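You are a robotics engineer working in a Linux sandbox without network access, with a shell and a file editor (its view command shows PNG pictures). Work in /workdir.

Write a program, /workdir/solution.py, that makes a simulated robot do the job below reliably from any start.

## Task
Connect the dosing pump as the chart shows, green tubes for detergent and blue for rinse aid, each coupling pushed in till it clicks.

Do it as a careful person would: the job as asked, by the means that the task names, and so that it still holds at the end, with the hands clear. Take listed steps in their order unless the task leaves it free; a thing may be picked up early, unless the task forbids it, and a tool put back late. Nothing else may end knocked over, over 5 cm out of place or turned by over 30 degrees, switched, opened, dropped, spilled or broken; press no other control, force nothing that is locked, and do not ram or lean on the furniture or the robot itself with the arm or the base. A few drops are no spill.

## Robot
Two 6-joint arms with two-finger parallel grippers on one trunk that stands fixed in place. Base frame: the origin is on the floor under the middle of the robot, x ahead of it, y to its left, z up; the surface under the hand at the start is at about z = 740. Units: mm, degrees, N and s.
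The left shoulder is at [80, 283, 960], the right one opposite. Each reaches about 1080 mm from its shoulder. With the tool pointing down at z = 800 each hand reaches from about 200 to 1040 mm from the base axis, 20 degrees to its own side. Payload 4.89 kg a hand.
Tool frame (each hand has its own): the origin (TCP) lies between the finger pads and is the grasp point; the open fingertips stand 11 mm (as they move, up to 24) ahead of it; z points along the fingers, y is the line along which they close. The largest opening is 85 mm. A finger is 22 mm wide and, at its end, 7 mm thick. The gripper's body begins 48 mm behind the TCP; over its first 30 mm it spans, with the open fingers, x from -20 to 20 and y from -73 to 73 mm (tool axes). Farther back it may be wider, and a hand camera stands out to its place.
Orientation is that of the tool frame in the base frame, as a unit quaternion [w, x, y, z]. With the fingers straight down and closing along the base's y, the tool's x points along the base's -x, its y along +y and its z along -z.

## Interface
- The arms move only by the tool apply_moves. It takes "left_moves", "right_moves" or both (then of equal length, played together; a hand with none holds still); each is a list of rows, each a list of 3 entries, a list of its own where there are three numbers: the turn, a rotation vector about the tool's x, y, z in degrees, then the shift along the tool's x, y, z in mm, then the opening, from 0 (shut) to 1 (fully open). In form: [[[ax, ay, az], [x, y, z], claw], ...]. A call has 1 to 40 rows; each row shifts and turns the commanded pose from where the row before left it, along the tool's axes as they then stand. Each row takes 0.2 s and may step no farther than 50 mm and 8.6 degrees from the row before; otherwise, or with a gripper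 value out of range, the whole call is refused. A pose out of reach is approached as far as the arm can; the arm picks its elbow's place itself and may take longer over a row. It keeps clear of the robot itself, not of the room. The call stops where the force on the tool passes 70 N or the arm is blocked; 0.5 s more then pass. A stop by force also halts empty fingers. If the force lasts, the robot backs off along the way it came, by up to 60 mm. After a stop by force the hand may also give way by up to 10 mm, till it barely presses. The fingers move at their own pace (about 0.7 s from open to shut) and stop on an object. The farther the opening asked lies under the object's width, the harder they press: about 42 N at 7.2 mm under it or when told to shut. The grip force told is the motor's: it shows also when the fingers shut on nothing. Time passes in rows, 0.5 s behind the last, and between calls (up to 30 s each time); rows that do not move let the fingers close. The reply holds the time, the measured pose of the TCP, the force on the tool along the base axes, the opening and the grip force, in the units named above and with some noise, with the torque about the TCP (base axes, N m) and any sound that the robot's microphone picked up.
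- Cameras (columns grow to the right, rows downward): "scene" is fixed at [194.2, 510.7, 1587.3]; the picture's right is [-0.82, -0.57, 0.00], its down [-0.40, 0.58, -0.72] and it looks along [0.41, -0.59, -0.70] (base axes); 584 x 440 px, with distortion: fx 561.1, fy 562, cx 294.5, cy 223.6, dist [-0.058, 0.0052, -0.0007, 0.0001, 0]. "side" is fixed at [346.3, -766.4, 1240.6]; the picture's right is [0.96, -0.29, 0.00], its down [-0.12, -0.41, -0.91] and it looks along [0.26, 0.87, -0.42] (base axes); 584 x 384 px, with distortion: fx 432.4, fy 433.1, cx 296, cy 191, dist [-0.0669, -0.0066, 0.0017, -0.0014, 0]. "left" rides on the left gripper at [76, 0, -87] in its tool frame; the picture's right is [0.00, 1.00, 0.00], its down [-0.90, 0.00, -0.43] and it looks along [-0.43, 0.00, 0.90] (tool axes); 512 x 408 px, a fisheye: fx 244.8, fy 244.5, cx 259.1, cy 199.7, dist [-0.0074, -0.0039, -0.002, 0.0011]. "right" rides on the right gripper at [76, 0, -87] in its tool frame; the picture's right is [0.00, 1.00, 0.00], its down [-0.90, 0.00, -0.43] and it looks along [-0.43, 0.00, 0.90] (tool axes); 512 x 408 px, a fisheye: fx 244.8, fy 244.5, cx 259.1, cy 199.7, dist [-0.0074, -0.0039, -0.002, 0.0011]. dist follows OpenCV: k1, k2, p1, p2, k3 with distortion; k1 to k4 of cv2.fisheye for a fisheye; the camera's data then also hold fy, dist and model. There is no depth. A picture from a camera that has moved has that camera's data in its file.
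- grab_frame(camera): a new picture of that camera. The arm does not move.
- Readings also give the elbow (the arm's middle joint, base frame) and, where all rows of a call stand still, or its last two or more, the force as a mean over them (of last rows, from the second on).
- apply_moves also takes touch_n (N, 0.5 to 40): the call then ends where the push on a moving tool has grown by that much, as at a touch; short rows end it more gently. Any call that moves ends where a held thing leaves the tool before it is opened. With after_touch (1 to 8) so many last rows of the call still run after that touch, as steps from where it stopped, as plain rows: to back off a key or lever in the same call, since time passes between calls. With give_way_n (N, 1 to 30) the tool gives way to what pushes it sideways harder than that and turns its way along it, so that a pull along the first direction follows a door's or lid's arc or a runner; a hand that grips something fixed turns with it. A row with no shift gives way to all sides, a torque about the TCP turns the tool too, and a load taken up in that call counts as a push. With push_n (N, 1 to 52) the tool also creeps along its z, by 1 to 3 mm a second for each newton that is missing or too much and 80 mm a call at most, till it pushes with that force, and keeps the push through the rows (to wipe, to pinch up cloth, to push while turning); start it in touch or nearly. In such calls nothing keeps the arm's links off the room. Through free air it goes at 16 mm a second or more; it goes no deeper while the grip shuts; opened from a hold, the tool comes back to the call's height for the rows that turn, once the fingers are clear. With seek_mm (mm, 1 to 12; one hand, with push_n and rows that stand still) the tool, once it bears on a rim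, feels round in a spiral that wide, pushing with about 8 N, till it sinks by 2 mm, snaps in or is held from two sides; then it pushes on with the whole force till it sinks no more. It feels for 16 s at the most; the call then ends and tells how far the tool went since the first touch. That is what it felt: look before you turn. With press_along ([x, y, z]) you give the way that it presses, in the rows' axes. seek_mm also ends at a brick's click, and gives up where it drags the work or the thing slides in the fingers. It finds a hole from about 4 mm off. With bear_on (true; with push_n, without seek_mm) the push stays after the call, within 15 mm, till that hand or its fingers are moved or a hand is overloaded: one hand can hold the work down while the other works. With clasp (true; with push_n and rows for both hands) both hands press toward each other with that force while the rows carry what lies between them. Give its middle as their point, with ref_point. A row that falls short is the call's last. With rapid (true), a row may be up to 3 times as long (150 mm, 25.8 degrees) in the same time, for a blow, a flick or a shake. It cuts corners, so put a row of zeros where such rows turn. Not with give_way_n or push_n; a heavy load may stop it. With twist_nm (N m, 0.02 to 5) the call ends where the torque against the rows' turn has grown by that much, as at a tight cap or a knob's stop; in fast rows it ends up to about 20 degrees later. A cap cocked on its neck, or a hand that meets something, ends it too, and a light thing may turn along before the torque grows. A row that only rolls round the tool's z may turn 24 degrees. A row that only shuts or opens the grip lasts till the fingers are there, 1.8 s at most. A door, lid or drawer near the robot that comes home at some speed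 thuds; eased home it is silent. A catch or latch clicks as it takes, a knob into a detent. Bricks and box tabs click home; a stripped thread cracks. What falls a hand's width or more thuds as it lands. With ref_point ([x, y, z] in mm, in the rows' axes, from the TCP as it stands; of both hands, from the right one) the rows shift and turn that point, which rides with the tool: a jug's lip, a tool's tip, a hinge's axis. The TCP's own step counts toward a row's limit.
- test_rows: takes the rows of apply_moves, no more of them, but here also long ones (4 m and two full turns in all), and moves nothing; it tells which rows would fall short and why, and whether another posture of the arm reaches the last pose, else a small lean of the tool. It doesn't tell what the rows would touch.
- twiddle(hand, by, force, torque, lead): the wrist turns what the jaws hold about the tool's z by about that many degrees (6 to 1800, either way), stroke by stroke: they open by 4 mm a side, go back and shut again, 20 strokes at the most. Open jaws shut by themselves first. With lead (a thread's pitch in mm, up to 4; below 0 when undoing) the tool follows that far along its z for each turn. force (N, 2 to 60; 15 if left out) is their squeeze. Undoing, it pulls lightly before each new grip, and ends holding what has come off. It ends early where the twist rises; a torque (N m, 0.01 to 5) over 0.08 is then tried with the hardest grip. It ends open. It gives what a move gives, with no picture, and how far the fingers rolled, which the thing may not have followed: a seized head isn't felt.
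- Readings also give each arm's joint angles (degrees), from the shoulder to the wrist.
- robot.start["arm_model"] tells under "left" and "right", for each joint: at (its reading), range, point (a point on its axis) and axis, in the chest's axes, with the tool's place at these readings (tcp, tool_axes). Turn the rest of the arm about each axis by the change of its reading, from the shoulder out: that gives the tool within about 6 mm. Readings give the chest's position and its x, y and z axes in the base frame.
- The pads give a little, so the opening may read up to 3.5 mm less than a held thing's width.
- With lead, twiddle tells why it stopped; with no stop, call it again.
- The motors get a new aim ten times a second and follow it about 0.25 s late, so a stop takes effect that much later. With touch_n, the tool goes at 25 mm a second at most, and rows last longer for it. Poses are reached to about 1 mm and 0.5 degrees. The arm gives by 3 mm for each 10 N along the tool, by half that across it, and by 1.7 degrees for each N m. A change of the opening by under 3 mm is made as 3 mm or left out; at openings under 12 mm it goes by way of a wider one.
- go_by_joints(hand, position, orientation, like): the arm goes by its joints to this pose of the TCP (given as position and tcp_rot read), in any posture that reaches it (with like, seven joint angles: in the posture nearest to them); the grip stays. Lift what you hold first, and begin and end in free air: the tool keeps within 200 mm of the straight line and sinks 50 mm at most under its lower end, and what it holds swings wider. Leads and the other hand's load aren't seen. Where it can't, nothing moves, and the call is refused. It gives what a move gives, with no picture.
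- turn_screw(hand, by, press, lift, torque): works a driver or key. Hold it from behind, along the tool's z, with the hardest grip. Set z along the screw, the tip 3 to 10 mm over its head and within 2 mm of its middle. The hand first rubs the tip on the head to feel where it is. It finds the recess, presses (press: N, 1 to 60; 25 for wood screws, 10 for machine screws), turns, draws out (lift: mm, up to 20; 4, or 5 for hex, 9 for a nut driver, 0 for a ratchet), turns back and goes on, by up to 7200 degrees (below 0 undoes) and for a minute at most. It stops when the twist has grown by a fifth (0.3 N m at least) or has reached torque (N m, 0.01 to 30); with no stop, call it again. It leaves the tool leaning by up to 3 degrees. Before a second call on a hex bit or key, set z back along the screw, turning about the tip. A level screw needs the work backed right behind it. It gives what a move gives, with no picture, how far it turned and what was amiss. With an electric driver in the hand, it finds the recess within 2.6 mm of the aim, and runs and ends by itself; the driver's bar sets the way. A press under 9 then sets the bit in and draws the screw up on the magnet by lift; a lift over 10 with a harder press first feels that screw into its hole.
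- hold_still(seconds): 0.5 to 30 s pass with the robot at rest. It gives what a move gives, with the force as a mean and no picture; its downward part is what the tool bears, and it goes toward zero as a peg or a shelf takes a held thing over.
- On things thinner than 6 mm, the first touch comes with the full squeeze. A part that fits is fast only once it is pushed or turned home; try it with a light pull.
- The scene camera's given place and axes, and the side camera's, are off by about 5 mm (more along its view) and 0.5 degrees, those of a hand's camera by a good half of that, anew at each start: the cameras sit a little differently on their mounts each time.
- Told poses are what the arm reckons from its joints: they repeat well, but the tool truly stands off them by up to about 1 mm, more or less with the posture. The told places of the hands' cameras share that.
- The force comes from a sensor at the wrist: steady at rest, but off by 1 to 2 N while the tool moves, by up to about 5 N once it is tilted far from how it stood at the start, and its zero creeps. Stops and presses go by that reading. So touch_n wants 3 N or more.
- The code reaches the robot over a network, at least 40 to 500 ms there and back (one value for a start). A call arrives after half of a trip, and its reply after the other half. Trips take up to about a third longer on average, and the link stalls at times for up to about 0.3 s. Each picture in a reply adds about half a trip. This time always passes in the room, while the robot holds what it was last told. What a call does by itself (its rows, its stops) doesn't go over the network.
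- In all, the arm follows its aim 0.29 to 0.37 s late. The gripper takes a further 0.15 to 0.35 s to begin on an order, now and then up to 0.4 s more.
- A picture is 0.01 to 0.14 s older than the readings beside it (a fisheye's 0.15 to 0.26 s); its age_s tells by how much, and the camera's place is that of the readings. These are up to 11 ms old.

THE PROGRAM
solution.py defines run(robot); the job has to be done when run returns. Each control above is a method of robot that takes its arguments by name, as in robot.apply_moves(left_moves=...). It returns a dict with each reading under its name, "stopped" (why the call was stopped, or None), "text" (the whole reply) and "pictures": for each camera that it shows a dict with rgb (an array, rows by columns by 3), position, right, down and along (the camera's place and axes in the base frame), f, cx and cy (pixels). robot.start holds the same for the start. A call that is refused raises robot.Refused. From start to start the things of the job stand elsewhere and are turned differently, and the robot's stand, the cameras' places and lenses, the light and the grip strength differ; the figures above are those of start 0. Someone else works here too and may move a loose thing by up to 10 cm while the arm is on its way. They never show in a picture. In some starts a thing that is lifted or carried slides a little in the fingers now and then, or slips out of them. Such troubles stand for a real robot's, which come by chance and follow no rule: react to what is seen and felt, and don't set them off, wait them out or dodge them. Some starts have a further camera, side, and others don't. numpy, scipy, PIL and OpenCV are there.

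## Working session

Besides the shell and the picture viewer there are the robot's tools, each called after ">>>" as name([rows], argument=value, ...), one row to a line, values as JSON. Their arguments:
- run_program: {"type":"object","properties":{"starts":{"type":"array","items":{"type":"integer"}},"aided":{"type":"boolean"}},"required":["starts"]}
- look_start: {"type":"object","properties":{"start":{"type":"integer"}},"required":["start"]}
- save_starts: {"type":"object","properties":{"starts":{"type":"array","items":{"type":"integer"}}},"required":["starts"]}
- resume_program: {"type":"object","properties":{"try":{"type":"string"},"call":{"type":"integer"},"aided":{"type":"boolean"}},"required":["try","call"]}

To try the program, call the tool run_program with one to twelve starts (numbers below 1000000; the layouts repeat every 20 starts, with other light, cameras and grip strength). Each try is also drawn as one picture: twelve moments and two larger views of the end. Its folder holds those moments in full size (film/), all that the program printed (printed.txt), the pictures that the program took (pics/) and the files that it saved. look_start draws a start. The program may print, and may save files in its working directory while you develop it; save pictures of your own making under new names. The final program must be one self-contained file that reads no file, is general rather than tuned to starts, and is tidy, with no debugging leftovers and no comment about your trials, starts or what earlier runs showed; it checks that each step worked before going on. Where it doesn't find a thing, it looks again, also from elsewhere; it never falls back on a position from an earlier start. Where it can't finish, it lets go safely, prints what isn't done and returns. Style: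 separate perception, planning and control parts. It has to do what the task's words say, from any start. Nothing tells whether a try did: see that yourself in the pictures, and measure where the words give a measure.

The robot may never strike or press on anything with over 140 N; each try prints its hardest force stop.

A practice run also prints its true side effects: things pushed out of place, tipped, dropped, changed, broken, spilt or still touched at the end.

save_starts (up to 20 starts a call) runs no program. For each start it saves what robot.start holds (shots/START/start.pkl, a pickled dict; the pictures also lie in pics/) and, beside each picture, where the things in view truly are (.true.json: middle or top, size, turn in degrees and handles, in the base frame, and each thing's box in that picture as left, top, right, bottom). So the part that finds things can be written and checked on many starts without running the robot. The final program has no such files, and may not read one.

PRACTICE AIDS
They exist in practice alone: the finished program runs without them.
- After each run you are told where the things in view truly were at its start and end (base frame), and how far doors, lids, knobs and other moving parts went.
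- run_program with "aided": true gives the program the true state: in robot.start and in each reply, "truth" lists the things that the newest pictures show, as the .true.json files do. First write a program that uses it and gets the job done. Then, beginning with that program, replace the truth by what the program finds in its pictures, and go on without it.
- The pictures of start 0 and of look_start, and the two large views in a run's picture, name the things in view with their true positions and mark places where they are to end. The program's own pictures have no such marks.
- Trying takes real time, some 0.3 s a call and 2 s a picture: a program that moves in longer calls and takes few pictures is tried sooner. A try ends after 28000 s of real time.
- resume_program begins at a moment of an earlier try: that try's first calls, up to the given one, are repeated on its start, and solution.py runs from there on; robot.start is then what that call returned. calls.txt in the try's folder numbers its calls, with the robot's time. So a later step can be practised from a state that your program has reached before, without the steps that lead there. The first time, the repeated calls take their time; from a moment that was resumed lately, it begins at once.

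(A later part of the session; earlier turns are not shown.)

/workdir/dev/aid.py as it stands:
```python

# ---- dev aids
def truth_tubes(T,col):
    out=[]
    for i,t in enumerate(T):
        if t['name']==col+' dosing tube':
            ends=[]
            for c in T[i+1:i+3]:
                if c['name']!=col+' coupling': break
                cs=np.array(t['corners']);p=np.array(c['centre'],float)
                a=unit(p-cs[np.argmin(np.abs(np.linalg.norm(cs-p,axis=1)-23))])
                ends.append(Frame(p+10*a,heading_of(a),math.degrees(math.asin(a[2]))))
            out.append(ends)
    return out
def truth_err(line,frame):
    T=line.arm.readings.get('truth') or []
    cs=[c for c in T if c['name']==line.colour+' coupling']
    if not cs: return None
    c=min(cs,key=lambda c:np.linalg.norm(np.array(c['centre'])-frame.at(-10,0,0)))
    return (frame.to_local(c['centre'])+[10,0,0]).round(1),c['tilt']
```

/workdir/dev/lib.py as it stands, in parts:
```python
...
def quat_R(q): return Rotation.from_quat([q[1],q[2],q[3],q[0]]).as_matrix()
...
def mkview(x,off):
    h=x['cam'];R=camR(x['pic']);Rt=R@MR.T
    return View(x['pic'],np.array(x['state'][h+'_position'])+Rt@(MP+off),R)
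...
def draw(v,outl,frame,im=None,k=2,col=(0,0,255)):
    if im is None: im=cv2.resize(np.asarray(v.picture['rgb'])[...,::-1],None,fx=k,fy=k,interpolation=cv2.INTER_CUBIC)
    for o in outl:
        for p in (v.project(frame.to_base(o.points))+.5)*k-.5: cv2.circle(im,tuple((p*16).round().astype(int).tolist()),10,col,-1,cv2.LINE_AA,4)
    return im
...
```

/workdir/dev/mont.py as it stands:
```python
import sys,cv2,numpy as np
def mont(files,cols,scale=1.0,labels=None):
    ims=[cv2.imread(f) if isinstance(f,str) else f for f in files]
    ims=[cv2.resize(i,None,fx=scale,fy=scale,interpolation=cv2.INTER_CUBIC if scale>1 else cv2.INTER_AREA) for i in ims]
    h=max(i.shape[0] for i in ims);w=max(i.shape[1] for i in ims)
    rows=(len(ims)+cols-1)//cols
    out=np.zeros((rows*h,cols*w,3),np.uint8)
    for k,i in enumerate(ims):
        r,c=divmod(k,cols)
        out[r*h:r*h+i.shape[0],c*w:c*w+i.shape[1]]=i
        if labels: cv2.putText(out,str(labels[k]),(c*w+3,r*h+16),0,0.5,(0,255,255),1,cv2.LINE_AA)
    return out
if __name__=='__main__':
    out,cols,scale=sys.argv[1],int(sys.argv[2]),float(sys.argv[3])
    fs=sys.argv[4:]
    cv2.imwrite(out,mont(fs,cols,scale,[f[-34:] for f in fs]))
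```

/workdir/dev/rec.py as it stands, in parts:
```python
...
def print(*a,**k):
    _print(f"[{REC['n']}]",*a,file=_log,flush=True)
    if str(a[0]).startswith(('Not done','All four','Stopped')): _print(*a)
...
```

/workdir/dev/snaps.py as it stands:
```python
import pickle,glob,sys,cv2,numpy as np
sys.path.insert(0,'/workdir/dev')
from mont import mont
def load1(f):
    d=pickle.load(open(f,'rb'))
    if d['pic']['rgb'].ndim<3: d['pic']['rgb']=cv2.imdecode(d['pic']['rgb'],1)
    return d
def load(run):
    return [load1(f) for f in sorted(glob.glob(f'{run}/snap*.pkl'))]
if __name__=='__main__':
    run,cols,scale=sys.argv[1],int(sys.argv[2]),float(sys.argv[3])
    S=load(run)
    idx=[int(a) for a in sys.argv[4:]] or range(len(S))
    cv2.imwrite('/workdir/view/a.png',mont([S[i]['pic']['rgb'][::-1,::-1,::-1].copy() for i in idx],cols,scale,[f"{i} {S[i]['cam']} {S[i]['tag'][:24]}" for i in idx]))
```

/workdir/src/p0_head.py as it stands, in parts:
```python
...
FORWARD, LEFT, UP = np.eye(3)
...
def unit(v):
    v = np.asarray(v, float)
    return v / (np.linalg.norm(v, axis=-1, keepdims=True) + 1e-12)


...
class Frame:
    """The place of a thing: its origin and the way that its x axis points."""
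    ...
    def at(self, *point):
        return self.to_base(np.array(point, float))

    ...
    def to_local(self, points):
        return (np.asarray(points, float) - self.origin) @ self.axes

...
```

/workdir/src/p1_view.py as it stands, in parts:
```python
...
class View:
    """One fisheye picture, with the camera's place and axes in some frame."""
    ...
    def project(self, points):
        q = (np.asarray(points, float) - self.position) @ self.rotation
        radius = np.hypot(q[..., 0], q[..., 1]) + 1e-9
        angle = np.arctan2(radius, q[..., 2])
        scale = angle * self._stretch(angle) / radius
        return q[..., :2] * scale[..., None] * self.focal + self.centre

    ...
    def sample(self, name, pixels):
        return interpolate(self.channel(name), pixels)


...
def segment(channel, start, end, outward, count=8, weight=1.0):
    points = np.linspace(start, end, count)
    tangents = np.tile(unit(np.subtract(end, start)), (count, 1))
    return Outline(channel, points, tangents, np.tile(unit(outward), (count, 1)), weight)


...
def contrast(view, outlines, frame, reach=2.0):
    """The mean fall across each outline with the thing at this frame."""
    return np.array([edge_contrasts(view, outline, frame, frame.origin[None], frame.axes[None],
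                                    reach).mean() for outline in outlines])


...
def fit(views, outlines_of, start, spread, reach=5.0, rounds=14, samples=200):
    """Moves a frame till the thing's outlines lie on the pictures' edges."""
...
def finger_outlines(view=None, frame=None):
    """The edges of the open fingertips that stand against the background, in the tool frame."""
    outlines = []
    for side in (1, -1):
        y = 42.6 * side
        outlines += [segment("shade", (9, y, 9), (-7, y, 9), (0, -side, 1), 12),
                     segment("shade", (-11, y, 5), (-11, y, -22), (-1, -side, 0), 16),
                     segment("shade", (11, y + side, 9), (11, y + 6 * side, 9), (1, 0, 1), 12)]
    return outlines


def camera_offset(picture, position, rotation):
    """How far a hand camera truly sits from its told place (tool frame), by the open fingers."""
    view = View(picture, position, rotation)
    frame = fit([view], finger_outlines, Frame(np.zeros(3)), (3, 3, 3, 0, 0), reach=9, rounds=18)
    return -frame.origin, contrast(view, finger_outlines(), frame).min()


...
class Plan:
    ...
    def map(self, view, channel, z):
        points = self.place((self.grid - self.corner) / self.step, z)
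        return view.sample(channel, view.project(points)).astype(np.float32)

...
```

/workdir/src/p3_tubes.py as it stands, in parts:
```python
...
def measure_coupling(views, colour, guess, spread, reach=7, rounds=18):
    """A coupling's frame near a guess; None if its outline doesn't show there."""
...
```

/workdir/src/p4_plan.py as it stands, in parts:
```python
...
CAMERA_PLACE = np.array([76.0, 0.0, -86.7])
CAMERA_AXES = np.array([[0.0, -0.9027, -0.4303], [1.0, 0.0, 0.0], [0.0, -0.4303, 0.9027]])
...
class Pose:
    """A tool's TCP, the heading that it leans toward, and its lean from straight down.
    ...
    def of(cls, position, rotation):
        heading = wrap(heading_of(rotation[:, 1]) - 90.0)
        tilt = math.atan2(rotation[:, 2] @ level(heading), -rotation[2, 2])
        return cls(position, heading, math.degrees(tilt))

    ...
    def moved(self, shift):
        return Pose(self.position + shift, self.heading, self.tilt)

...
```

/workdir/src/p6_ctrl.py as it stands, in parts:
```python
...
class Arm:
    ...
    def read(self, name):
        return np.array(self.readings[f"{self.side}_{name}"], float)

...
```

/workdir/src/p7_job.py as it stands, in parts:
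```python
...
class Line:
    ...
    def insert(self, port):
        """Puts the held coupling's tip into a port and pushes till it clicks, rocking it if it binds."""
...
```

View /workdir/view/a.png

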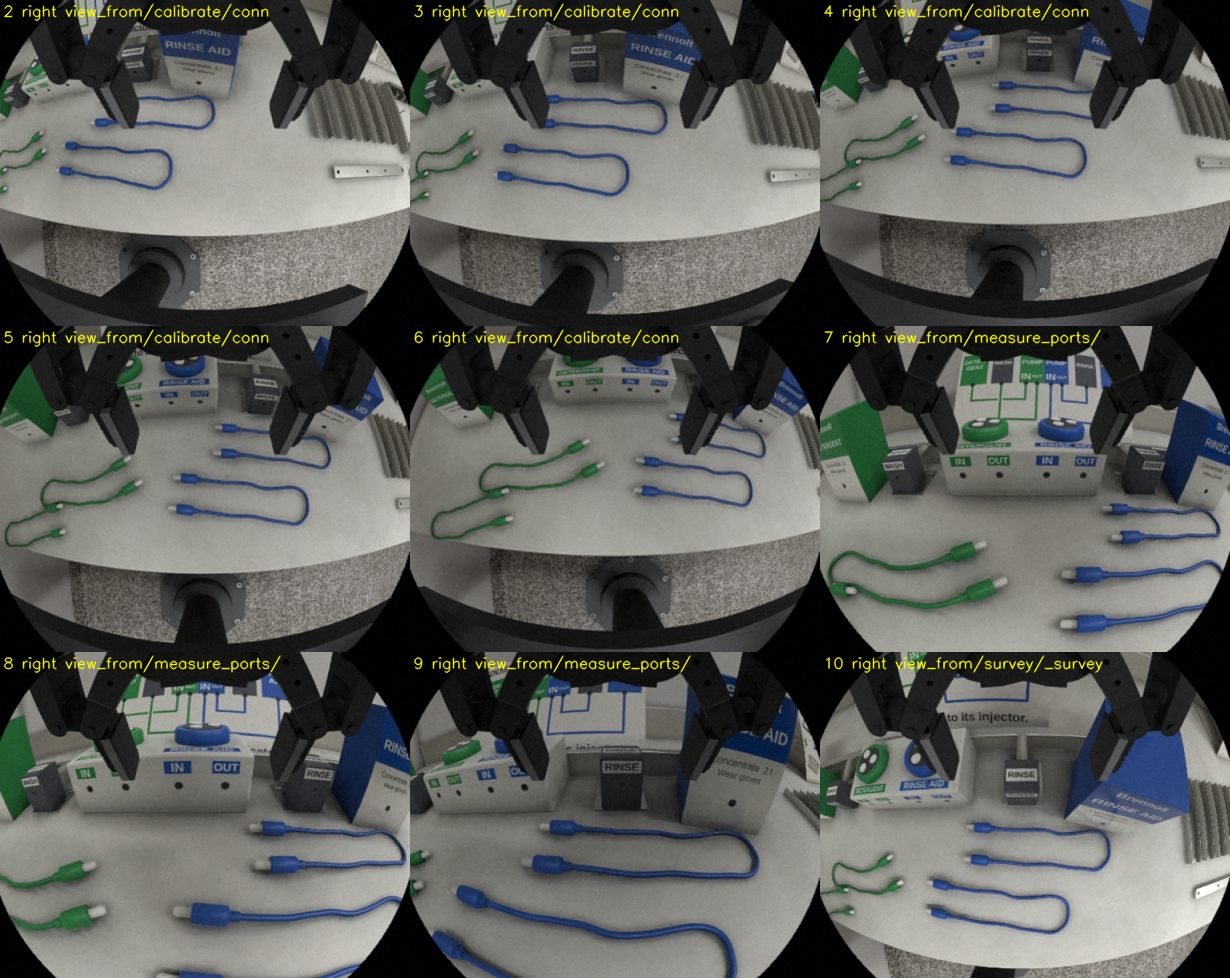

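```bash
cd /workdir && sed -n 1,122p src/p1_view.py | sed -n 18,112p; cat > dev/t11.py <<'EOF'
import sys;sys.path.insert(0,'dev')
from lib import *
from snaps import load1
ims=[]
for s in range(20,32):
    P={'left':[],'right':[]}
    for f in sorted(glob.glob(f'runs/012_start{s}/snap*.pkl')):
        d=pickle.load(open(f,'rb'))
        if 'calibrate' in d['tag']: P[d['cam']].append(load1(f)['pic'])
    o=[]
    for h,p in P.items():
        b=dict(p[0],rgb=np.max([q['rgb'] for q in p],0))
        v=View(b,CAMERA_PLACE,CAMERA_AXES);off,seen=camera_offset(b,CAMERA_PLACE,CAMERA_AXES)
        o.append((h[0],len(p),off.round(1).tolist(),contrast(v,finger_outlines(),Frame(-off)).round(2).tolist()))
        if (s,h) in((27,'left'),(28,'right'),(30,'left'),(20,'left')): ims.append(draw(v,finger_outlines(),Frame(-off),k=3)[3*225:3*320,3*100:3*420])
    print(s,*o)
cv2.imwrite('view/a.png',np.vstack(ims))
EOF
python3 dev/t11.py
```

```text
        self.picture = picture
        self.position = np.asarray(position, float)
        self.rotation = rotation
        self.focal = np.array([picture["f"], picture.get("fy", picture["f"])])
        self.centre = np.array([picture["cx"], picture["cy"]])
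        self.dist = np.asarray(picture["dist"], float)
        self.channels = {}

    def _stretch(self, angle):
        k, a = self.dist, angle * angle
        return 1 + a * (k[0] + a * (k[1] + a * (k[2] + a * k[3])))

    def project(self, points):
        q = (np.asarray(points, float) - self.position) @ self.rotation
        radius = np.hypot(q[..., 0], q[..., 1]) + 1e-9
        angle = np.arctan2(radius, q[..., 2])
        scale = angle * self._stretch(angle) / radius
        return q[..., :2] * scale[..., None] * self.focal + self.centre

    def ray(self, pixels):
        m = (np.asarray(pixels, float) - self.centre) / self.focal
        radius = np.linalg.norm(m, axis=-1, keepdims=True) + 1e-9
        angle = radius
        for _ in range(5):
            angle = radius / self._stretch(angle)
        return np.concatenate([m / radius * np.sin(angle), np.cos(angle)], -1) @ self.rotation.T

    def channel(self, name):
        """'light' and 'dark' are log brightness; 'green' and 'blue' are 0 on anything grey
        and about 1 on a well lit tube; 'green hue' and 'blue hue' are so in shadow too."""
        if not self.channels:
            rgb = np.asarray(self.picture["rgb"], np.float32)
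            high, low = rgb.max(2), rgb.min(2)
            grey = (high - low < 0.3 * high) & (high < 250) & (high > 0.6 * np.percentile(high, 75))
            white = np.median(rgb[grey], axis=0)
            cast = np.median(rgb[grey] / rgb[grey].mean(1, keepdims=True), axis=0)
            r, g, b = np.moveaxis(rgb / (cast * white.mean()), 2, 0).astype(np.float32)
            mean = (r + g + b) / 3
            green, blue = g - np.maximum(r, b), b - (r + g) / 2
            self.channels = {"light": np.log(mean + 0.08), "dark": -np.log(mean + 0.08),
                             "plain": mean, "shade": -mean,
                             "green": green / 0.3, "blue": blue / 0.45,
                             "green hue": green / (mean + 0.08) / 0.65,
                             "blue hue": blue / (mean + 0.08) / 0.85}
        return self.channels[name]

    def sample(self, name, pixels):
        return interpolate(self.channel(name), pixels)


@dataclass
class Outline:
    """Points on edges of a thing, in its own frame, where a channel falls off outward."""
    channel: str
    points: np.ndarray
    tangents: np.ndarray
    outward: np.ndarray
    weight: float = 1.0


def segment(channel, start, end, outward, count=8, weight=1.0):
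    points = np.linspace(start, end, count)
    tangents = np.tile(unit(np.subtract(end, start)), (count, 1))
    return Outline(channel, points, tangents, np.tile(unit(outward), (count, 1)), weight)


def arc(channel, centre, first, second, radius, span=(0, 360), count=20, weight=1.0):
    angle = np.radians(np.linspace(*span, 2 * count + 1)[1::2])[:, None]
    outward = np.cos(angle) * first + np.sin(angle) * second
    tangents = np.cos(angle) * second - np.sin(angle) * first
    return Outline(channel, centre + radius * outward, tangents, outward, weight)


def edge_contrasts(view, outline, frame, origins, rotations, reach):
    """The fall of the channel across each point of an outline, for many poses near a frame."""
    points = frame.to_base(outline.points)
    pixels = view.project(points)
    along = unit(view.project(points + 0.1 * outline.tangents @ frame.axes.T) - pixels)
    normals = np.column_stack([along[:, 1], -along[:, 0]])
    out = view.project(points + 0.1 * outline.outward @ frame.axes.T) - pixels
    normals *= np.sign(np.sum(normals * out, 1, keepdims=True))
    pixels = view.project(outline.points @ rotations.transpose(0, 2, 1) + origins[:, None])
    steps = np.array([0.4, 1.0])[:, None, None, None] * reach * normals
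    inside = view.sample(outline.channel, pixels - steps)
    return np.mean(inside - view.sample(outline.channel, pixels + steps), 0)


def contrast(view, outlines, frame, reach=2.0):
    """The mean fall across each outline with the thing at this frame."""
    return np.array([edge_contrasts(view, outline, frame, frame.origin[None], frame.axes[None],
                                    reach).mean() for outline in outlines])


def search(score_of, start, spread, rounds, samples):
    """The frame near start with the best score, by a cross-entropy search.
20 ('l', 2, [5.2, 1.5, -1.9], [0.550000011920929, 0.550000011920929, 0.38999998569488525, 0.5400000214576721, 0.4300000071525574, 0.46000000834465027]) ('r', 3, [-1.1, -1.4, 0.2], [0.5, 0.5, 0.20999999344348907, 0.5699999928474426, 0.5299999713897705, 0.41999998688697815])
21 ('l', 2, [-2.0, 0.8, 2.7], [0.5400000214576721, 0.4099999964237213, 0.4099999964237213, 0.6299999952316284, 0.30000001192092896, 0.44999998807907104]) ('r', 2, [3.9, -2.0, -7.5], [0.5299999713897705, 0.4099999964237213, 0.49000000953674316, 0.6499999761581421, 0.6000000238418579, 0.5799999833106995])
22 ('l', 3, [2.4, 1.4, 3.5], [0.47999998927116394, 0.3400000035762787, 0.4000000059604645, 0.550000011920929, 0.5099999904632568, 0.33000001311302185]) ('r', 2, [-2.1, 0.0, 6.3], [0.49000000953674316, 0.36000001430511475, 0.2199999988079071, 0.23000000417232513, 0.7799999713897705, 0.5199999809265137])
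23 ('l', 2, [-2.2, 1.5, -2.2], [0.4699999988079071, 0.4300000071525574, 0.3400000035762787, 0.5299999713897705, 0.5099999904632568, 0.28999999165534973]) ('r', 2, [1.9, -3.0, -5.5], [0.5099999904632568, 0.30000001192092896, 0.46000000834465027, 0.6000000238418579, 0.5699999928474426, 0.5099999904632568])
24 ('l', 2, [1.0, 1.8, -0.8], [0.4399999976158142, 0.4399999976158142, 0.25, 0.47999998927116394, 0.5199999809265137, 0.33000001311302185]) ('r', 2, [-2.3, 3.8, 0.5], [0.5699999928474426, 0.3100000023841858, 0.4000000059604645, 0.6000000238418579, 0.5400000214576721, 0.550000011920929])
25 ('l', 2, [2.5, -1.4, -6.3], [0.5199999809265137, 0.44999998807907104, 0.5199999809265137, 0.5600000023841858, 0.4300000071525574, 0.47999998927116394]) ('r', 2, [-0.3, 1.6, 1.5], [0.550000011920929, 0.30000001192092896, 0.49000000953674316, 0.6700000166893005, 0.6399999856948853, 0.27000001072883606])
26 ('l', 2, [-1.2, 2.8, -4.3], [0.5600000023841858, 0.41999998688697815, 0.44999998807907104, 0.2800000011920929, 0.6100000143051147, 0.4300000071525574]) ('r', 2, [-0.0, 1.9, 0.6], [0.5, 0.4300000071525574, 0.36000001430511475, 0.5899999737739563, 0.49000000953674316, 0.5099999904632568])
27 ('l', 5, [1.7, 1.4, -1.1], [0.6299999952316284, 0.5199999809265137, 0.14000000059604645, 0.6299999952316284, 0.6000000238418579, 0.3799999952316284]) ('r', 2, [-1.9, 5.0, -1.7], [0.49000000953674316, 0.4099999964237213, 0.30000001192092896, 0.5899999737739563, 0.6299999952316284, 0.3499999940395355])
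28 ('l', 2, [2.3, 2.3, -2.9], [0.5199999809265137, 0.46000000834465027, 0.3199999928474426, 0.49000000953674316, 0.44999998807907104, 0.46000000834465027]) ('r', 5, [3.5, 2.0, 4.8], [0.6100000143051147, 0.029999999329447746, 0.4699999988079071, 0.5899999737739563, 0.6299999952316284, 0.5799999833106995])
29 ('l', 2, [2.5, 0.2, -0.5], [0.5199999809265137, 0.3199999928474426, 0.3700000047683716, 0.6000000238418579, 0.5299999713897705, 0.3499999940395355]) ('r', 2, [1.3, 1.5, -3.6], [0.36000001430511475, 0.4000000059604645, 0.5400000214576721, 0.699999988079071, 0.6600000262260437, 0.3199999928474426])
30 ('l', 5, [-4.1, -1.7, 0.0], [0.6299999952316284, 0.6600000262260437, -0.009999999776482582, 0.6700000166893005, 0.699999988079071, -0.009999999776482582]) ('r', 2, [-0.4, 2.1, -1.1], [0.5, 0.3199999928474426, 0.44999998807907104, 0.6399999856948853, 0.7699999809265137, 0.5699999928474426])
31 ('l', 2, [2.9, -0.4, -1.4], [0.38999998569488525, 0.3799999952316284, 0.23999999463558197, 0.550000011920929, 0.3499999940395355, 0.4399999976158142]) ('r', 2, [1.6, 2.2, 0.5], [0.550000011920929, 0.2800000011920929, 0.5600000023841858, 0.550000011920929, 0.6399999856948853, 0.6200000047683716])
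```

View /workdir/view/a.png

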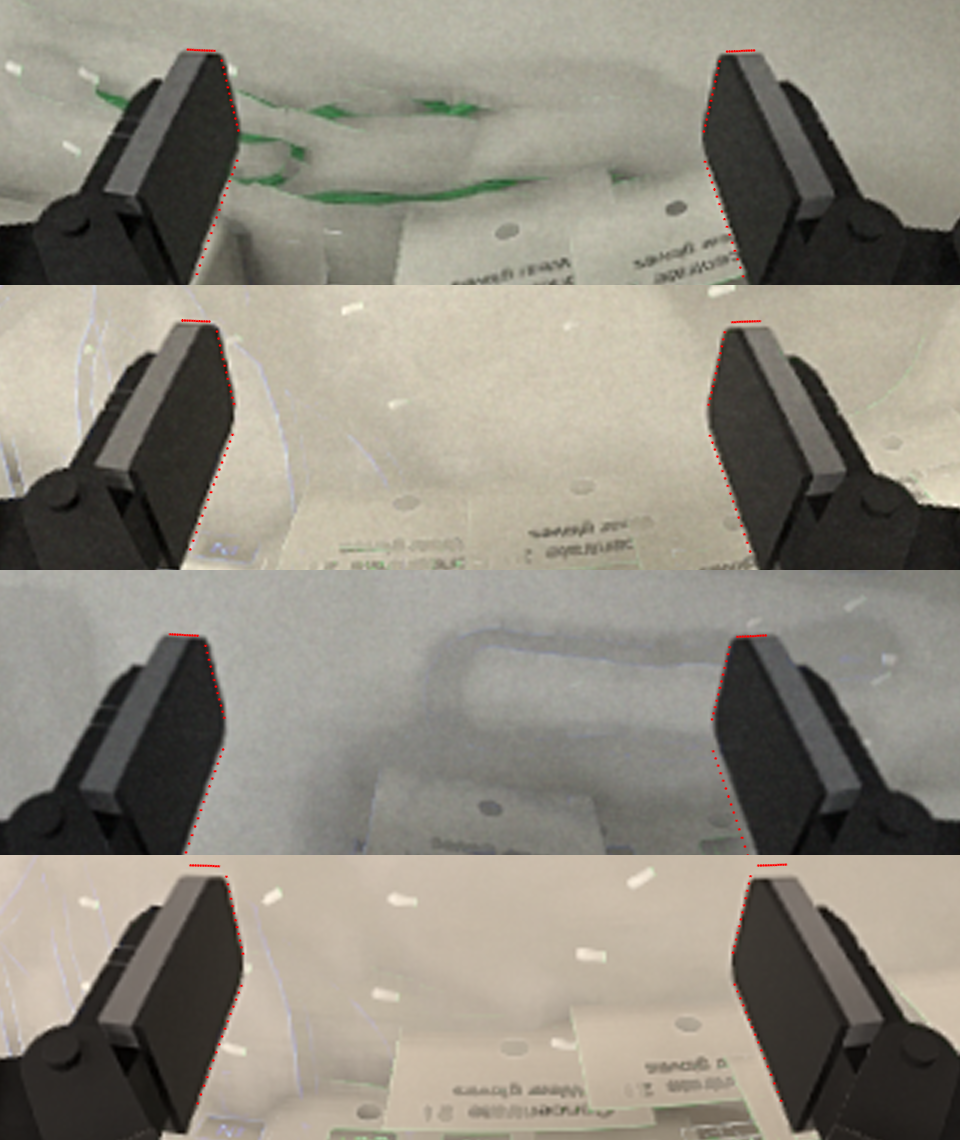

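```bash
cd /workdir && cat > dev/t12.py <<'EOF'
import sys;sys.path.insert(0,'dev')
from lib import *
from snaps import load1
from scipy.optimize import least_squares
import os
if not os.path.exists('dev/cal.pkl'):
    C=[]
    for r in sorted(glob.glob('runs/012_start*')):
        P={'left':[],'right':[]}
        for f in sorted(glob.glob(f'{r}/snap*.pkl')):
            d=pickle.load(open(f,'rb'))
            if 'calibrate' in d['tag']: P[d['cam']].append(load1(f)['pic'])
        for h,p in P.items(): C.append((r[-2:]+h[0],dict(p[0],rgb=np.max([q['rgb'] for q in p],0))))
    pickle.dump(C,open('dev/cal.pkl','wb'))
C=pickle.load(open('dev/cal.pkl','rb'))
def model(zt=9,zt2=9,xf=-11,yo=49.6):
    o=[]
    for side in (1,-1):
        y=42.6*side
        o+=[segment("shade",(9,y,zt),(-6,y,zt),(0,-side,1),12),segment("shade",(xf,y,3),(xf,y,-22),(-1,-side,0),16),
            segment("shade",(11,y+1.5*side,zt2),(11,y+5*side,zt2),(1,0,1),6),segment("shade",(11,yo*side,6),(11,yo*side,2),(1,side,0),4)]
    return o
def edges(v,O,shift,reach):
    pts=np.vstack([o.points for o in O]);tg=np.vstack([o.tangents for o in O]);ou=np.vstack([o.outward for o in O])
    px=v.project(pts+shift);al=unit(v.project(pts+shift+.1*tg)-px);n=np.column_stack([al[:,1],-al[:,0]])
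    n*=np.sign(np.sum(n*(v.project(pts+shift+.1*ou)-px),1,keepdims=True))
    t=np.arange(-reach,reach+.01,.25)
    prof=v.sample('plain',px[:,None]+t[:,None]*n[:,None])
    g=np.maximum(np.diff(prof,axis=1),0)**2
    return pts,px+n*((g@(t[1:]-.125))/(g.sum(1)+1e-9))[:,None],n
def cal(pic,O):
    v=View(pic,CAMERA_PLACE,CAMERA_AXES);s=-camera_offset(pic,CAMERA_PLACE,CAMERA_AXES)[0]
    for reach in (7,5,3.5,3.5):
        pts,e,n=edges(v,O,s,reach)
        r=least_squares(lambda s:np.sum((v.project(pts+s)-e)*n,1),s,loss='soft_l1',f_scale=.3);s=r.x
    return -s,r.fun
if __name__=='__main__':
    O=model();cut=np.cumsum([len(o.points) for o in O])[:-1];R=[];S=[]
    for name,pic in C:
        off,res=cal(pic,O);m=[np.median(x) for x in np.split(res,cut)];R.append(m);S.append(off)
        print(name,off.round(1),(off-camera_offset(pic,CAMERA_PLACE,CAMERA_AXES)[0]).round(1),np.round(m,2))
    print(np.mean(R,0).round(2),np.std(R,0).round(2),np.mean(S,0).round(2),np.std(S,0).round(1))
EOF
python3 dev/t12.py
```

```text
20l [ 4.8  1.5 -2.5] [-0.4 -0.  -0.6] [-0.4   0.47  2.29  0.12 -0.59  0.66  2.04  0.15]
20r [-1.4 -1.4 -0.5] [-0.3  0.  -0.6] [-0.4   0.51  2.59  0.23 -0.41  0.75  1.92  0.21]
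21l [-2.7  0.9  2.4] [-0.7  0.1 -0.4] [-0.46  0.58  2.22  0.27 -0.46  0.7   2.19  0.26]
21r [ 3.4 -2.1 -8. ] [-0.6 -0.1 -0.6] [-0.54  0.53  1.85  0.04 -0.31  0.55  2.07  0.26]
22l [2.  1.3 2.8] [-0.4 -0.  -0.7] [-0.56  0.75  2.14  0.19 -0.42  0.52  2.54  0.37]
22r [-2.3 -0.2  5.2] [-0.2 -0.3 -1.1] [-0.28  0.35  2.67  0.11 -0.66  0.76  2.24  0.1 ]
23l [-2.5  1.5 -2.8] [-0.3 -0.  -0.6] [-0.48  0.86  2.09  0.19 -0.31  0.53  2.36  0.38]
23r [ 1.3 -3.  -6. ] [-0.6 -0.1 -0.5] [-0.55  0.7   1.96  0.12 -0.26  0.53  2.05  0.41]
24l [ 1.   1.8 -1.5] [-0.  -0.1 -0.7] [-0.43  0.66  2.13  0.35 -0.45  0.87  1.74  0.28]
24r [-3.   3.7  0. ] [-0.8 -0.1 -0.5] [-0.47  0.54  2.51  0.18 -0.41  0.52  2.63  0.2 ]
25l [ 1.9 -1.4 -7. ] [-0.6 -0.  -0.7] [-0.51  0.58  1.95  0.07 -0.32  0.48  1.9   0.22]
25r [-0.9  1.4  1.4] [-0.6 -0.1 -0.1] [-0.86  0.76  1.47  0.05 -0.26  0.37  2.58  0.35]
26l [-1.8  2.7 -5.2] [-0.6 -0.1 -1. ] [-0.25  0.3   2.54  0.48 -0.77  0.27  2.35 -2.51]
26r [-0.5  1.9  0.1] [-0.5 -0.  -0.6] [-0.32  0.48  2.34  0.28 -0.48  0.81  2.11  0.23]
27l [ 1.4  1.4 -1.3] [-0.3 -0.  -0.2] [-0.29  0.33  2.53  0.12 -0.6   0.65  1.65  0.08]
27r [-2.2  5.  -2.4] [-0.3 -0.  -0.7] [-0.45  0.77  2.17  0.22 -0.33  0.61  2.47  0.31]
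28l [ 2.   2.3 -3.6] [-0.4 -0.  -0.7] [-0.34  0.46  2.29  0.31 -0.6   0.84  1.95  0.13]
28r [2.3 1.6 4.8] [-1.2 -0.4 -0. ] [-0.74  0.92  1.73  0.09 -0.27  0.49  2.45  0.38]
29l [ 2.1  0.2 -0.9] [-0.4 -0.1 -0.5] [-0.53  0.8   1.79  0.16 -0.32  0.63  2.45  0.49]
29r [ 1.1  1.5 -4.1] [-0.3  0.  -0.5] [-0.89  0.83  1.44  0.09 -0.27  0.4   2.41  0.2 ]
30l [-3.7 -1.7  0.6] [0.5 0.  0.5] [-0.46  0.45  2.86  0.21 -0.47  0.51  2.08  0.15]
30r [-1.   1.9 -1.6] [-0.6 -0.2 -0.5] [-0.8   0.53  1.65  0.   -0.25  0.29  2.2   0.17]
31l [ 2.6 -0.4 -2.1] [-0.3  0.  -0.7] [-0.42  0.94  1.89  0.31 -0.36  0.91  1.87  0.4 ]
31r [ 1.   2.1 -0.2] [-0.6 -0.1 -0.7] [-0.48  0.63  2.13  0.15 -0.34  0.57  2.26  0.23]
[-0.5   0.61  2.13  0.18 -0.41  0.59  2.19  0.14] [0.17 0.18 0.37 0.11 0.14 0.17 0.26 0.56] [ 0.2   0.93 -1.35] [2.3 1.8 3.3]
```

```bash
cd /workdir && cat > dev/t13.py <<'EOF'
import sys;sys.path.insert(0,'dev')
from t12 import *
def edges2(v,O,shift,reach): return edges(v,O,shift,reach)
for zt2,zt in ((7,9),(6,9),(5,9),(7,8.3),(7.5,8),(7.5,7.5)):
    O=[o for i,o in enumerate(model(zt=zt,zt2=zt2)) if i%4<3];cut=np.cumsum([len(o.points) for o in O])[:-1];R=[];S=[]
    for name,pic in C[::2]:
        off,res=cal(pic,O);R.append([np.median(x) for x in np.split(res,cut)]);S.append(off)
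    print(zt,zt2,np.mean(R,0).round(2),np.std(R,0).round(2),np.mean(S,0).round(2))
EOF
python3 dev/t13.py; sed -n 78,125p src/p3_tubes.py
```

```text
9 7 [-0.4   0.25  0.69 -0.44  0.29  0.58] [0.15 0.05 0.25 0.15 0.06 0.27] [ 0.19  0.84 -1.81]
9 6 [-0.15  0.09  0.22 -0.19  0.12  0.11] [0.15 0.07 0.26 0.13 0.06 0.24] [ 0.    0.84 -2.12]
9 5 [ 0.1  -0.08 -0.21  0.05 -0.07 -0.34] [0.13 0.08 0.25 0.1  0.07 0.28] [-0.2   0.84 -2.45]
8.3 7 [-0.48  0.3   1.28 -0.52  0.34  1.17] [0.14 0.06 0.22 0.15 0.07 0.32] [ 0.24  0.84 -2.41]
8 7.5 [-0.48  0.32  2.1  -0.52  0.36  1.98] [0.14 0.07 0.22 0.15 0.08 0.33] [ 0.27  0.84 -2.7 ]
7.5 7.5 [-0.48  0.31  2.52 -0.51  0.36  2.42] [0.13 0.07 0.22 0.15 0.07 0.26] [ 0.27  0.84 -3.2 ]

def coupling_outlines(colour, view, frame):
    """The barrel's sides, front and rear shoulders, as this view sees them."""
    eye = frame.to_local(view.position)
    near = unit(eye * [0, 1, 1])
    across = np.cross(near, FORWARD)
    graze = BARREL_RADIUS / np.linalg.norm(eye[1:])
    outlines = []
    for side in (across, -across):
        rim = BARREL_RADIUS * (side + graze * near)
        outlines.append(segment(colour, rim - 3.7 * FORWARD, rim - 22.7 * FORWARD, side))
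    if eye[0] < 0:
        front = [arc(colour, -2 * FORWARD, near, across, 7.7, (-70, 70), 9)]
    else:
        front = [arc(colour, -FORWARD, -near, side, 7.5, (42, 75), 2) for side in (across, -across)]
        front.append(arc(colour, -FORWARD, near, across, 4.5, (-50, 50), 5))
    outlines.append(Outline(colour, np.vstack([part.points for part in front]),
                            np.vstack([part.tangents for part in front]), np.tile(FORWARD, (9, 1))))
    sight = unit(eye + 24 * FORWARD)
    back = unit(np.cross(np.cross(sight, -FORWARD), sight))
    turn = np.radians([25, 40, 55])[:, None]
    outward = np.vstack([np.cos(turn) * side + np.sin(turn) * back for side in (across, -across)])
    rims = np.stack([x * FORWARD + radius * unit(outward * [0, 1, 1])
                     for x, radius in ((-24.2, 8), (-26.2, 6.8), (-27.7, 5))])
    shoulders = rims[np.argmax(np.sum(rims * outward, 2), 0), np.arange(6)]
    return outlines + [Outline(colour, shoulders, np.cross(outward, sight), outward)]


def measure_coupling(views, colour, guess, spread, reach=7, rounds=18):
    """A coupling's frame near a guess; None if its outline doesn't show there."""
    def outlines_of(view, frame):
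        return coupling_outlines(colour, view, frame)

    frame = fit(views, outlines_of, guess, spread, reach, rounds)
    seen = contrast(views[-1], outlines_of(views[-1], frame), frame)
    return frame if seen.mean() > 0.2 else None


COUPLING_TEMPLATE = (
    (grid((-20, -15, -10, -5), (-5, 0, 5), [0]), 1.0),
    (grid((-29, -34, -40), [0], [0]), 0.3),
    (grid((6, 9, 12), (-1.5, 1.5), [0]), -0.8),
    (grid((5, 10), (-6.5, 6.5), [0]), -0.3),
    (grid((-20, -12, -4), (-11.5, 11.5), [0]), -0.3))


def likeness(sight, colour, origins, rotations):
    """How much the views look like a loose coupling at each of many poses; 1.3 at best."""
```

```bash
cd /workdir && cat > dev/t14.py <<'EOF'
import sys;sys.path.insert(0,'dev')
from t12 import *
from multiprocessing import Pool
O=[o for i,o in enumerate(model(zt=9,zt2=5.5)) if i%4<3]
G=np.array([float(a) for a in sys.argv[1:4]])
def job(i):
    name,pic=C[i];h={'l':'left','r':'right'}[name[2]];col={'l':'green','r':'blue'}[name[2]]
    offs=[camera_offset(pic,CAMERA_PLACE,CAMERA_AXES)[0],cal(pic,O)[0]+G]
    F=[f for f in sorted(glob.glob(f'runs/012_start{name[:2]}/snap*.pkl'))]
    D=[(f,pickle.load(open(f,'rb'))) for f in F];D=[f for f,d in D if d['cam']==h and d['tag'].startswith('pick')]
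    E=[[],[]]
    for a,b in list(zip(D,D[1:])):
        if int(b[-7:-4])!=int(a[-7:-4])+1 or len(E[0])>=6: continue
        S=[load1(a),load1(b)];st=S[1]['state'];p=Pose.of(np.array(st[h+'_position']),quat_R(st[h+'_tcp_rot'])).moved(-35*UP).coupling
        cs=[c for c in st['truth'] if c['name']==col+' coupling'];c=min(cs,key=lambda c:np.linalg.norm(c['centre']-p.at(-10,0,0)))
        if c['tilt']!=90 or c['centre'][2]!=748: continue
        for k,off in enumerate(offs):
            V=[mkview(x,off) for x in S]
            f=measure_coupling(V,col,Frame(np.append(p.origin[:2],748),p.heading),(3,2,3,4,4))
            g=f and measure_coupling(V,col,Frame(np.append(f.origin[:2],748),f.heading),(3,2,0,3,0))
            if g: E[k].append([*(f.to_local(c['centre'])+[10,0,0]),f.pitch,*(g.to_local(c['centre'])+[10,0,0])[:2]])
    return name,[np.array(e) for e in E]
R=Pool(8).map(job,range(len(C)))
for k in (0,1):
    M=np.array([e[k].mean(0) for n,e in R if len(e[k])]);W=np.vstack([e[k]-e[k].mean(0) for n,e in R if len(e[k])])
    print(k,'mean',M.mean(0).round(2),'between',M.std(0).round(2),'within',W.std(0).round(2),len(W))
EOF
nproc; time python3 dev/t14.py 0 0 0
```

```text
2
0 mean [ 0.22  0.09 -0.63  1.67 -0.35  0.11] between [0.73 0.32 0.64 0.78 0.61 0.32] within [0.57 0.35 0.43 1.3  0.44 0.35] 114
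1 mean [-0.31  0.15 -2.05  1.55 -2.16  0.22] between [0.77 0.35 0.42 0.74 0.64 0.35] within [0.57 0.35 0.42 1.36 0.47 0.37] 114
real	0m36.798s
user	1m11.005s
sys	0m1.056s
```

```bash
cd /workdir && python3 - <<'EOF'
p='src/p1_view.py';s=open(p).read()
a=s.index('        outlines += [segment("shade", (9, y, 9)');b=s.index('    return outlines\n\n\ndef camera_offset')
s=s[:a]+'''        outlines += [segment("shade", (8, y, 10.7), (-6, y, 10.7), (0, -side, 1), 12),
                     segment("shade", (-9.8, y, 5), (-9.8, y, -20), (-1, -side, 0), 16),
                     segment("shade", (9.8, y + 1.5 * side, 10.7), (9.8, y + 5 * side, 10.7), (1, 0, 1), 12)]
'''+s[b:]
open(p,'w').write(s)
EOF
cat > dev/t15.py <<'EOF'
import sys;sys.path.insert(0,'dev')
from t12 import *
O=finger_outlines()
for sp,rounds,samples in ((3,18,200),(4,24,600),(4,30,1200)):
    D=[];Cn=[];t=time.time()
    for name,pic in C:
        v=View(pic,CAMERA_PLACE,CAMERA_AXES);fr=fit([v],finger_outlines,Frame(np.zeros(3)),(sp,sp,sp,0,0),reach=9,rounds=rounds,samples=samples)
        D.append(-fr.origin-cal(pic,O)[0]);Cn.append(contrast(v,O,fr).min())
    print(sp,rounds,samples,np.mean(D,0).round(2),np.std(D,0).round(2),np.abs(D).max(0).round(2),np.sort(Cn)[:4].round(2),round((time.time()-t)/24,2))
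EOF
python3 dev/t15.py; python3 dev/t14.py 1.24 0 1.66
```

```text
3 18 200 [ 0.05  0.   -0.1 ] [0.04 0.01 0.05] [0.17 0.03 0.17] [0.31 0.42 0.42 0.42] 0.3
4 24 600 [ 0.05  0.   -0.1 ] [0.04 0.01 0.05] [0.18 0.03 0.18] [0.31 0.42 0.42 0.42] 0.44
4 30 1200 [ 0.05  0.   -0.1 ] [0.04 0.01 0.05] [0.18 0.03 0.18] [0.31 0.42 0.42 0.42] 0.74
0 mean [ 0.16  0.15 -0.09  1.68  0.11  0.15] between [0.76 0.35 0.46 0.8  0.57 0.35] within [0.57 0.35 0.42 1.3  0.45 0.35] 114
1 mean [ 0.09  0.15 -0.04  1.7   0.07  0.16] between [0.76 0.35 0.44 0.82 0.6  0.35] within [0.57 0.35 0.43 1.28 0.44 0.35] 114
```

```bash
cd /workdir && cat > dev/lg.sh <<'EOF'
grep -vE 'hole|SEEK|picked|inhand|inserted' runs/$1/log.txt | sed "s/, '')/)/g;s/stopped: stopped in/stopped in/;s/: the force on.*//;s/survey //;s/a coupling clicked into/OK/;s/the coupling //;s/, /,/g" | awk '/^\[[0-9]*\] (blue|green) t/{printf "\n%s",$0;next}{sub(/^\[[0-9]*\] /,"");sub(/^(blue|green): /,"");sub(/STEP /,"");printf " | %s",$0}' | sed 's/ box \[[^]]*\] [-0-9]*//' | cut -c1-200 | sed -n "${2:-1,200}p"
EOF
sh dev/lg.sh 012_start29 1,40
```

```text
[10] blue t 49.8 [(-208,-120,-32,118),(-253,-146,-32,118),(-111,-166,-32,123),(-67,-136,-32,121)] | Plug box | did not click
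[17] blue t 162.5 [(-137,-118,-32,55),(-94,-422,-31,-34),(-110,-165,-32,123),(-66,-140,-32,122)] | Plug box | OK box
[24] blue t 262.2 ['box',(-148,-107,-32,70),(-110,-165,-32,123),(-66,-140,-32,122)] | Plug IN | OK IN
[30] blue t 323.6 ['IN','box',(-110,-165,-32,122),(-67,-140,-32,123)] | Shift  | the right arm was stopped in row 4 (right hand)
[33] blue t 369.5 ['IN','box',(-51,-129,-31,85),(-176,-132,-24,108)] | Shift  | the right arm was stopped in row 5 (right hand)
[36] blue t 420.5 ['IN','box',(-166,-34,-37,83,'lost'),(-159,-119,-37,96,'lost')] | Shift 
[39] blue t 462.4 ['IN','box',(-278,-113,-30,156),(-219,-101,-22,127)] | Plug OUT | OK OUT
[45] blue t 562.5 ['IN','box','OUT',(-157,-126,-32,-80)] | Shift 
[48] blue t 605.7 ['IN','box','OUT',(-191,-152,-32,-101)] | Shift 
[51] blue t 651.3 ['IN','box','OUT',(-257,-79,-27,-122)] | Plug injector | did not click
[57] blue t 742.7 ['IN','box','OUT',(-102,-199,-31,-41)] | Plug injector | did not click
[63] blue t 818.0 ['IN','box','OUT',(-146,-245,-31,-64)] | Shift  | the right arm was stopped in row 3 (right hand) | the right arm fell short
[66] blue t 865.2 ['OUT','box',(-232,55,-37,132,'lost'),(8,-13,-32,-1,'lost')] | Unplug 
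[71] blue t 914.3 ['IN','box',(-89,-161,-31,-10),(-56,-37,-30,6)] | Unplug 
[76] blue t 965.2 ['box',(-100,30,-31,34),(-56,-35,-31,15),(-87,-163,-30,-14)] | Plug IN | OK IN
[82] blue t 1024.7 ['IN','box',(-85,-165,-30,-13),(-56,-39,-30,7)] | Plug injector | the right arm was stopped in row 1 (right hand)
[88] blue t 1109.5 ['IN','box',(-29,-198,-32,7),(-160,17,-32,80)] | Plug OUT | OK OUT
[94] blue t 1207.2 ['IN','box','OUT',(-233,-249,-30,-83)] | Plug injector | the right arm was stopped in row 1 (right hand)
[100] blue t 1269.5 ['IN','box','OUT',(-92,-210,-30,-39)] | Plug injector | the right arm was stopped in row 1 (right hand)
[106] blue t 1326.8 ['IN','box','OUT',(-51,-224,-29,-29)] | Plug injector | the right arm was stopped in row 1 (right hand)
[112] blue t 1379.7 ['IN','box','OUT',(-24,-210,-31,-19)] | Shift  | the right arm was stopped in row 4 (right hand)
[115] blue t 1425.7 ['IN','box','OUT',(-109,-271,-27,-60)] | Shift 
[118] blue t 1467.7 ['IN','box','OUT',(-246,-244,-30,-86)] | Plug injector | the right arm was stopped in row 1 (right hand)
[124] blue t 1531.2 ['IN','box','OUT',(-93,-207,-31,-37)] | Shift  | the right arm was stopped in row 4 (right hand)
[132] green t 1605.7 [(-137,189,-32,-101),(-86,178,-32,-102),(-237,-53,-31,-95),(-278,-46,-31,-92)] | Plug IN | OK IN
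[138] green t 1694.1 ['IN',(-147,291,-32,69),(-237,-52,-30,-94),(-277,-45,-30,-90)] | Plug box | did not click
[144] green t 1772.2 ['IN',(-98,335,-31,45),(-277,-56,-30,-88),(-236,-54,-30,-89)] | Plug box | did not click | the left arm fell short
[150] green t 1847.7 ['IN',(-23,156,-32,-32),(-276,-56,-30,-84),(-236,-55,-31,-91)] | Plug box | did not click
[156] green t 1925.3 ['IN',(-87,303,-31,19),(-277,-56,-31,-88),(-237,-55,-31,-93)] | Plug box | did not click
[162] green t 2000.9 ['IN',(-28,158,-32,-29),(-277,-57,-31,-86),(-236,-55,-32,-91)] | Shift 
[165] green t 2044.5 ['IN',(-56,256,-32,1),(-275,-56,-30,-80),(-235,-53,-30,-86)] | Plug box | did not click
[171] green t 2114.6 ['IN',(-86,302,-32,17),(-274,-56,-30,-80),(-235,-54,-31,-89)] | Shift 
[174] green t 2155.2 ['IN',(-75,298,-31,14),(-274,-56,-29,-80),(-236,-54,-31,-88)] | Plug box | OK box
[180] green t 2215.8 ['IN','box',(-274,-56,-29,-79),(-235,-54,-31,-88)] | Plug OUT | OK OUT
[186] green t 2311.0 ['IN','box','OUT',(-181,257,-32,77)] | Shift 
[189] green t 2352.9 ['IN','box','OUT',(-200,277,-32,89)] | Plug injector | did not click
[195] green t 2429.5 ['IN','box','OUT',(-117,218,-31,53)] | Plug injector | did not click
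[201] green t 2511.1 ['IN','box','OUT',(-104,253,-21,11)] | Shift 
[204] green t 2551.3 ['IN','box','OUT',(-94,261,-24,13)] | Shift 
```

```bash
cd /workdir && cat dev/svs.py | head -30; python3 dev/svs.py 4 012_start29:0-12
```

```text
# python3 dev/svs.py cols run[:a-b] ...   survey pictures with what was seen and chosen
from lib import *
from types import SimpleNamespace as NS
ims=[];labs=[];N=int(sys.argv[1])
for spec in sys.argv[2:]:
    run,_,rg=spec.partition(':');L=list(enumerate(pickle.load(open(f'runs/{run}/surveys.pkl','rb'))))
    if rg: a,_,b=rg.partition('-');L=L[int(a):int(b or a)+1]
    for k,d in L:
        v=sview(load1(f"runs/{run}/snap{d['snaps'][1]:03d}.pkl"));p=Frame(*d['pump']);side=COLOURS[d['col']]
        E=[End(Frame(*e['frame']),e['port'],e['path'],None,e['shown']) for e in d['ends']]
        for e,x in zip(E,d['ends']): e.other=E[x['other']]
        im=show_ends(v,p,side,E);s=d['step']
        if s: show_step(im,p,side,NS(end=NS(frame=Frame(*s['end']))) if 'end' in s else NS(grip=Pose(*s['grip']),goal=Pose(*s['goal'])))
        ims.append(im);labs.append(f"{run[9:]}:{k} [{d['snaps'][0]}] {s['kind']+' '+s['port'] if s else ''}")
cv2.imwrite('view/a.png',mont(ims,N,1 if N<=4 else 4.2/N,labs))
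```

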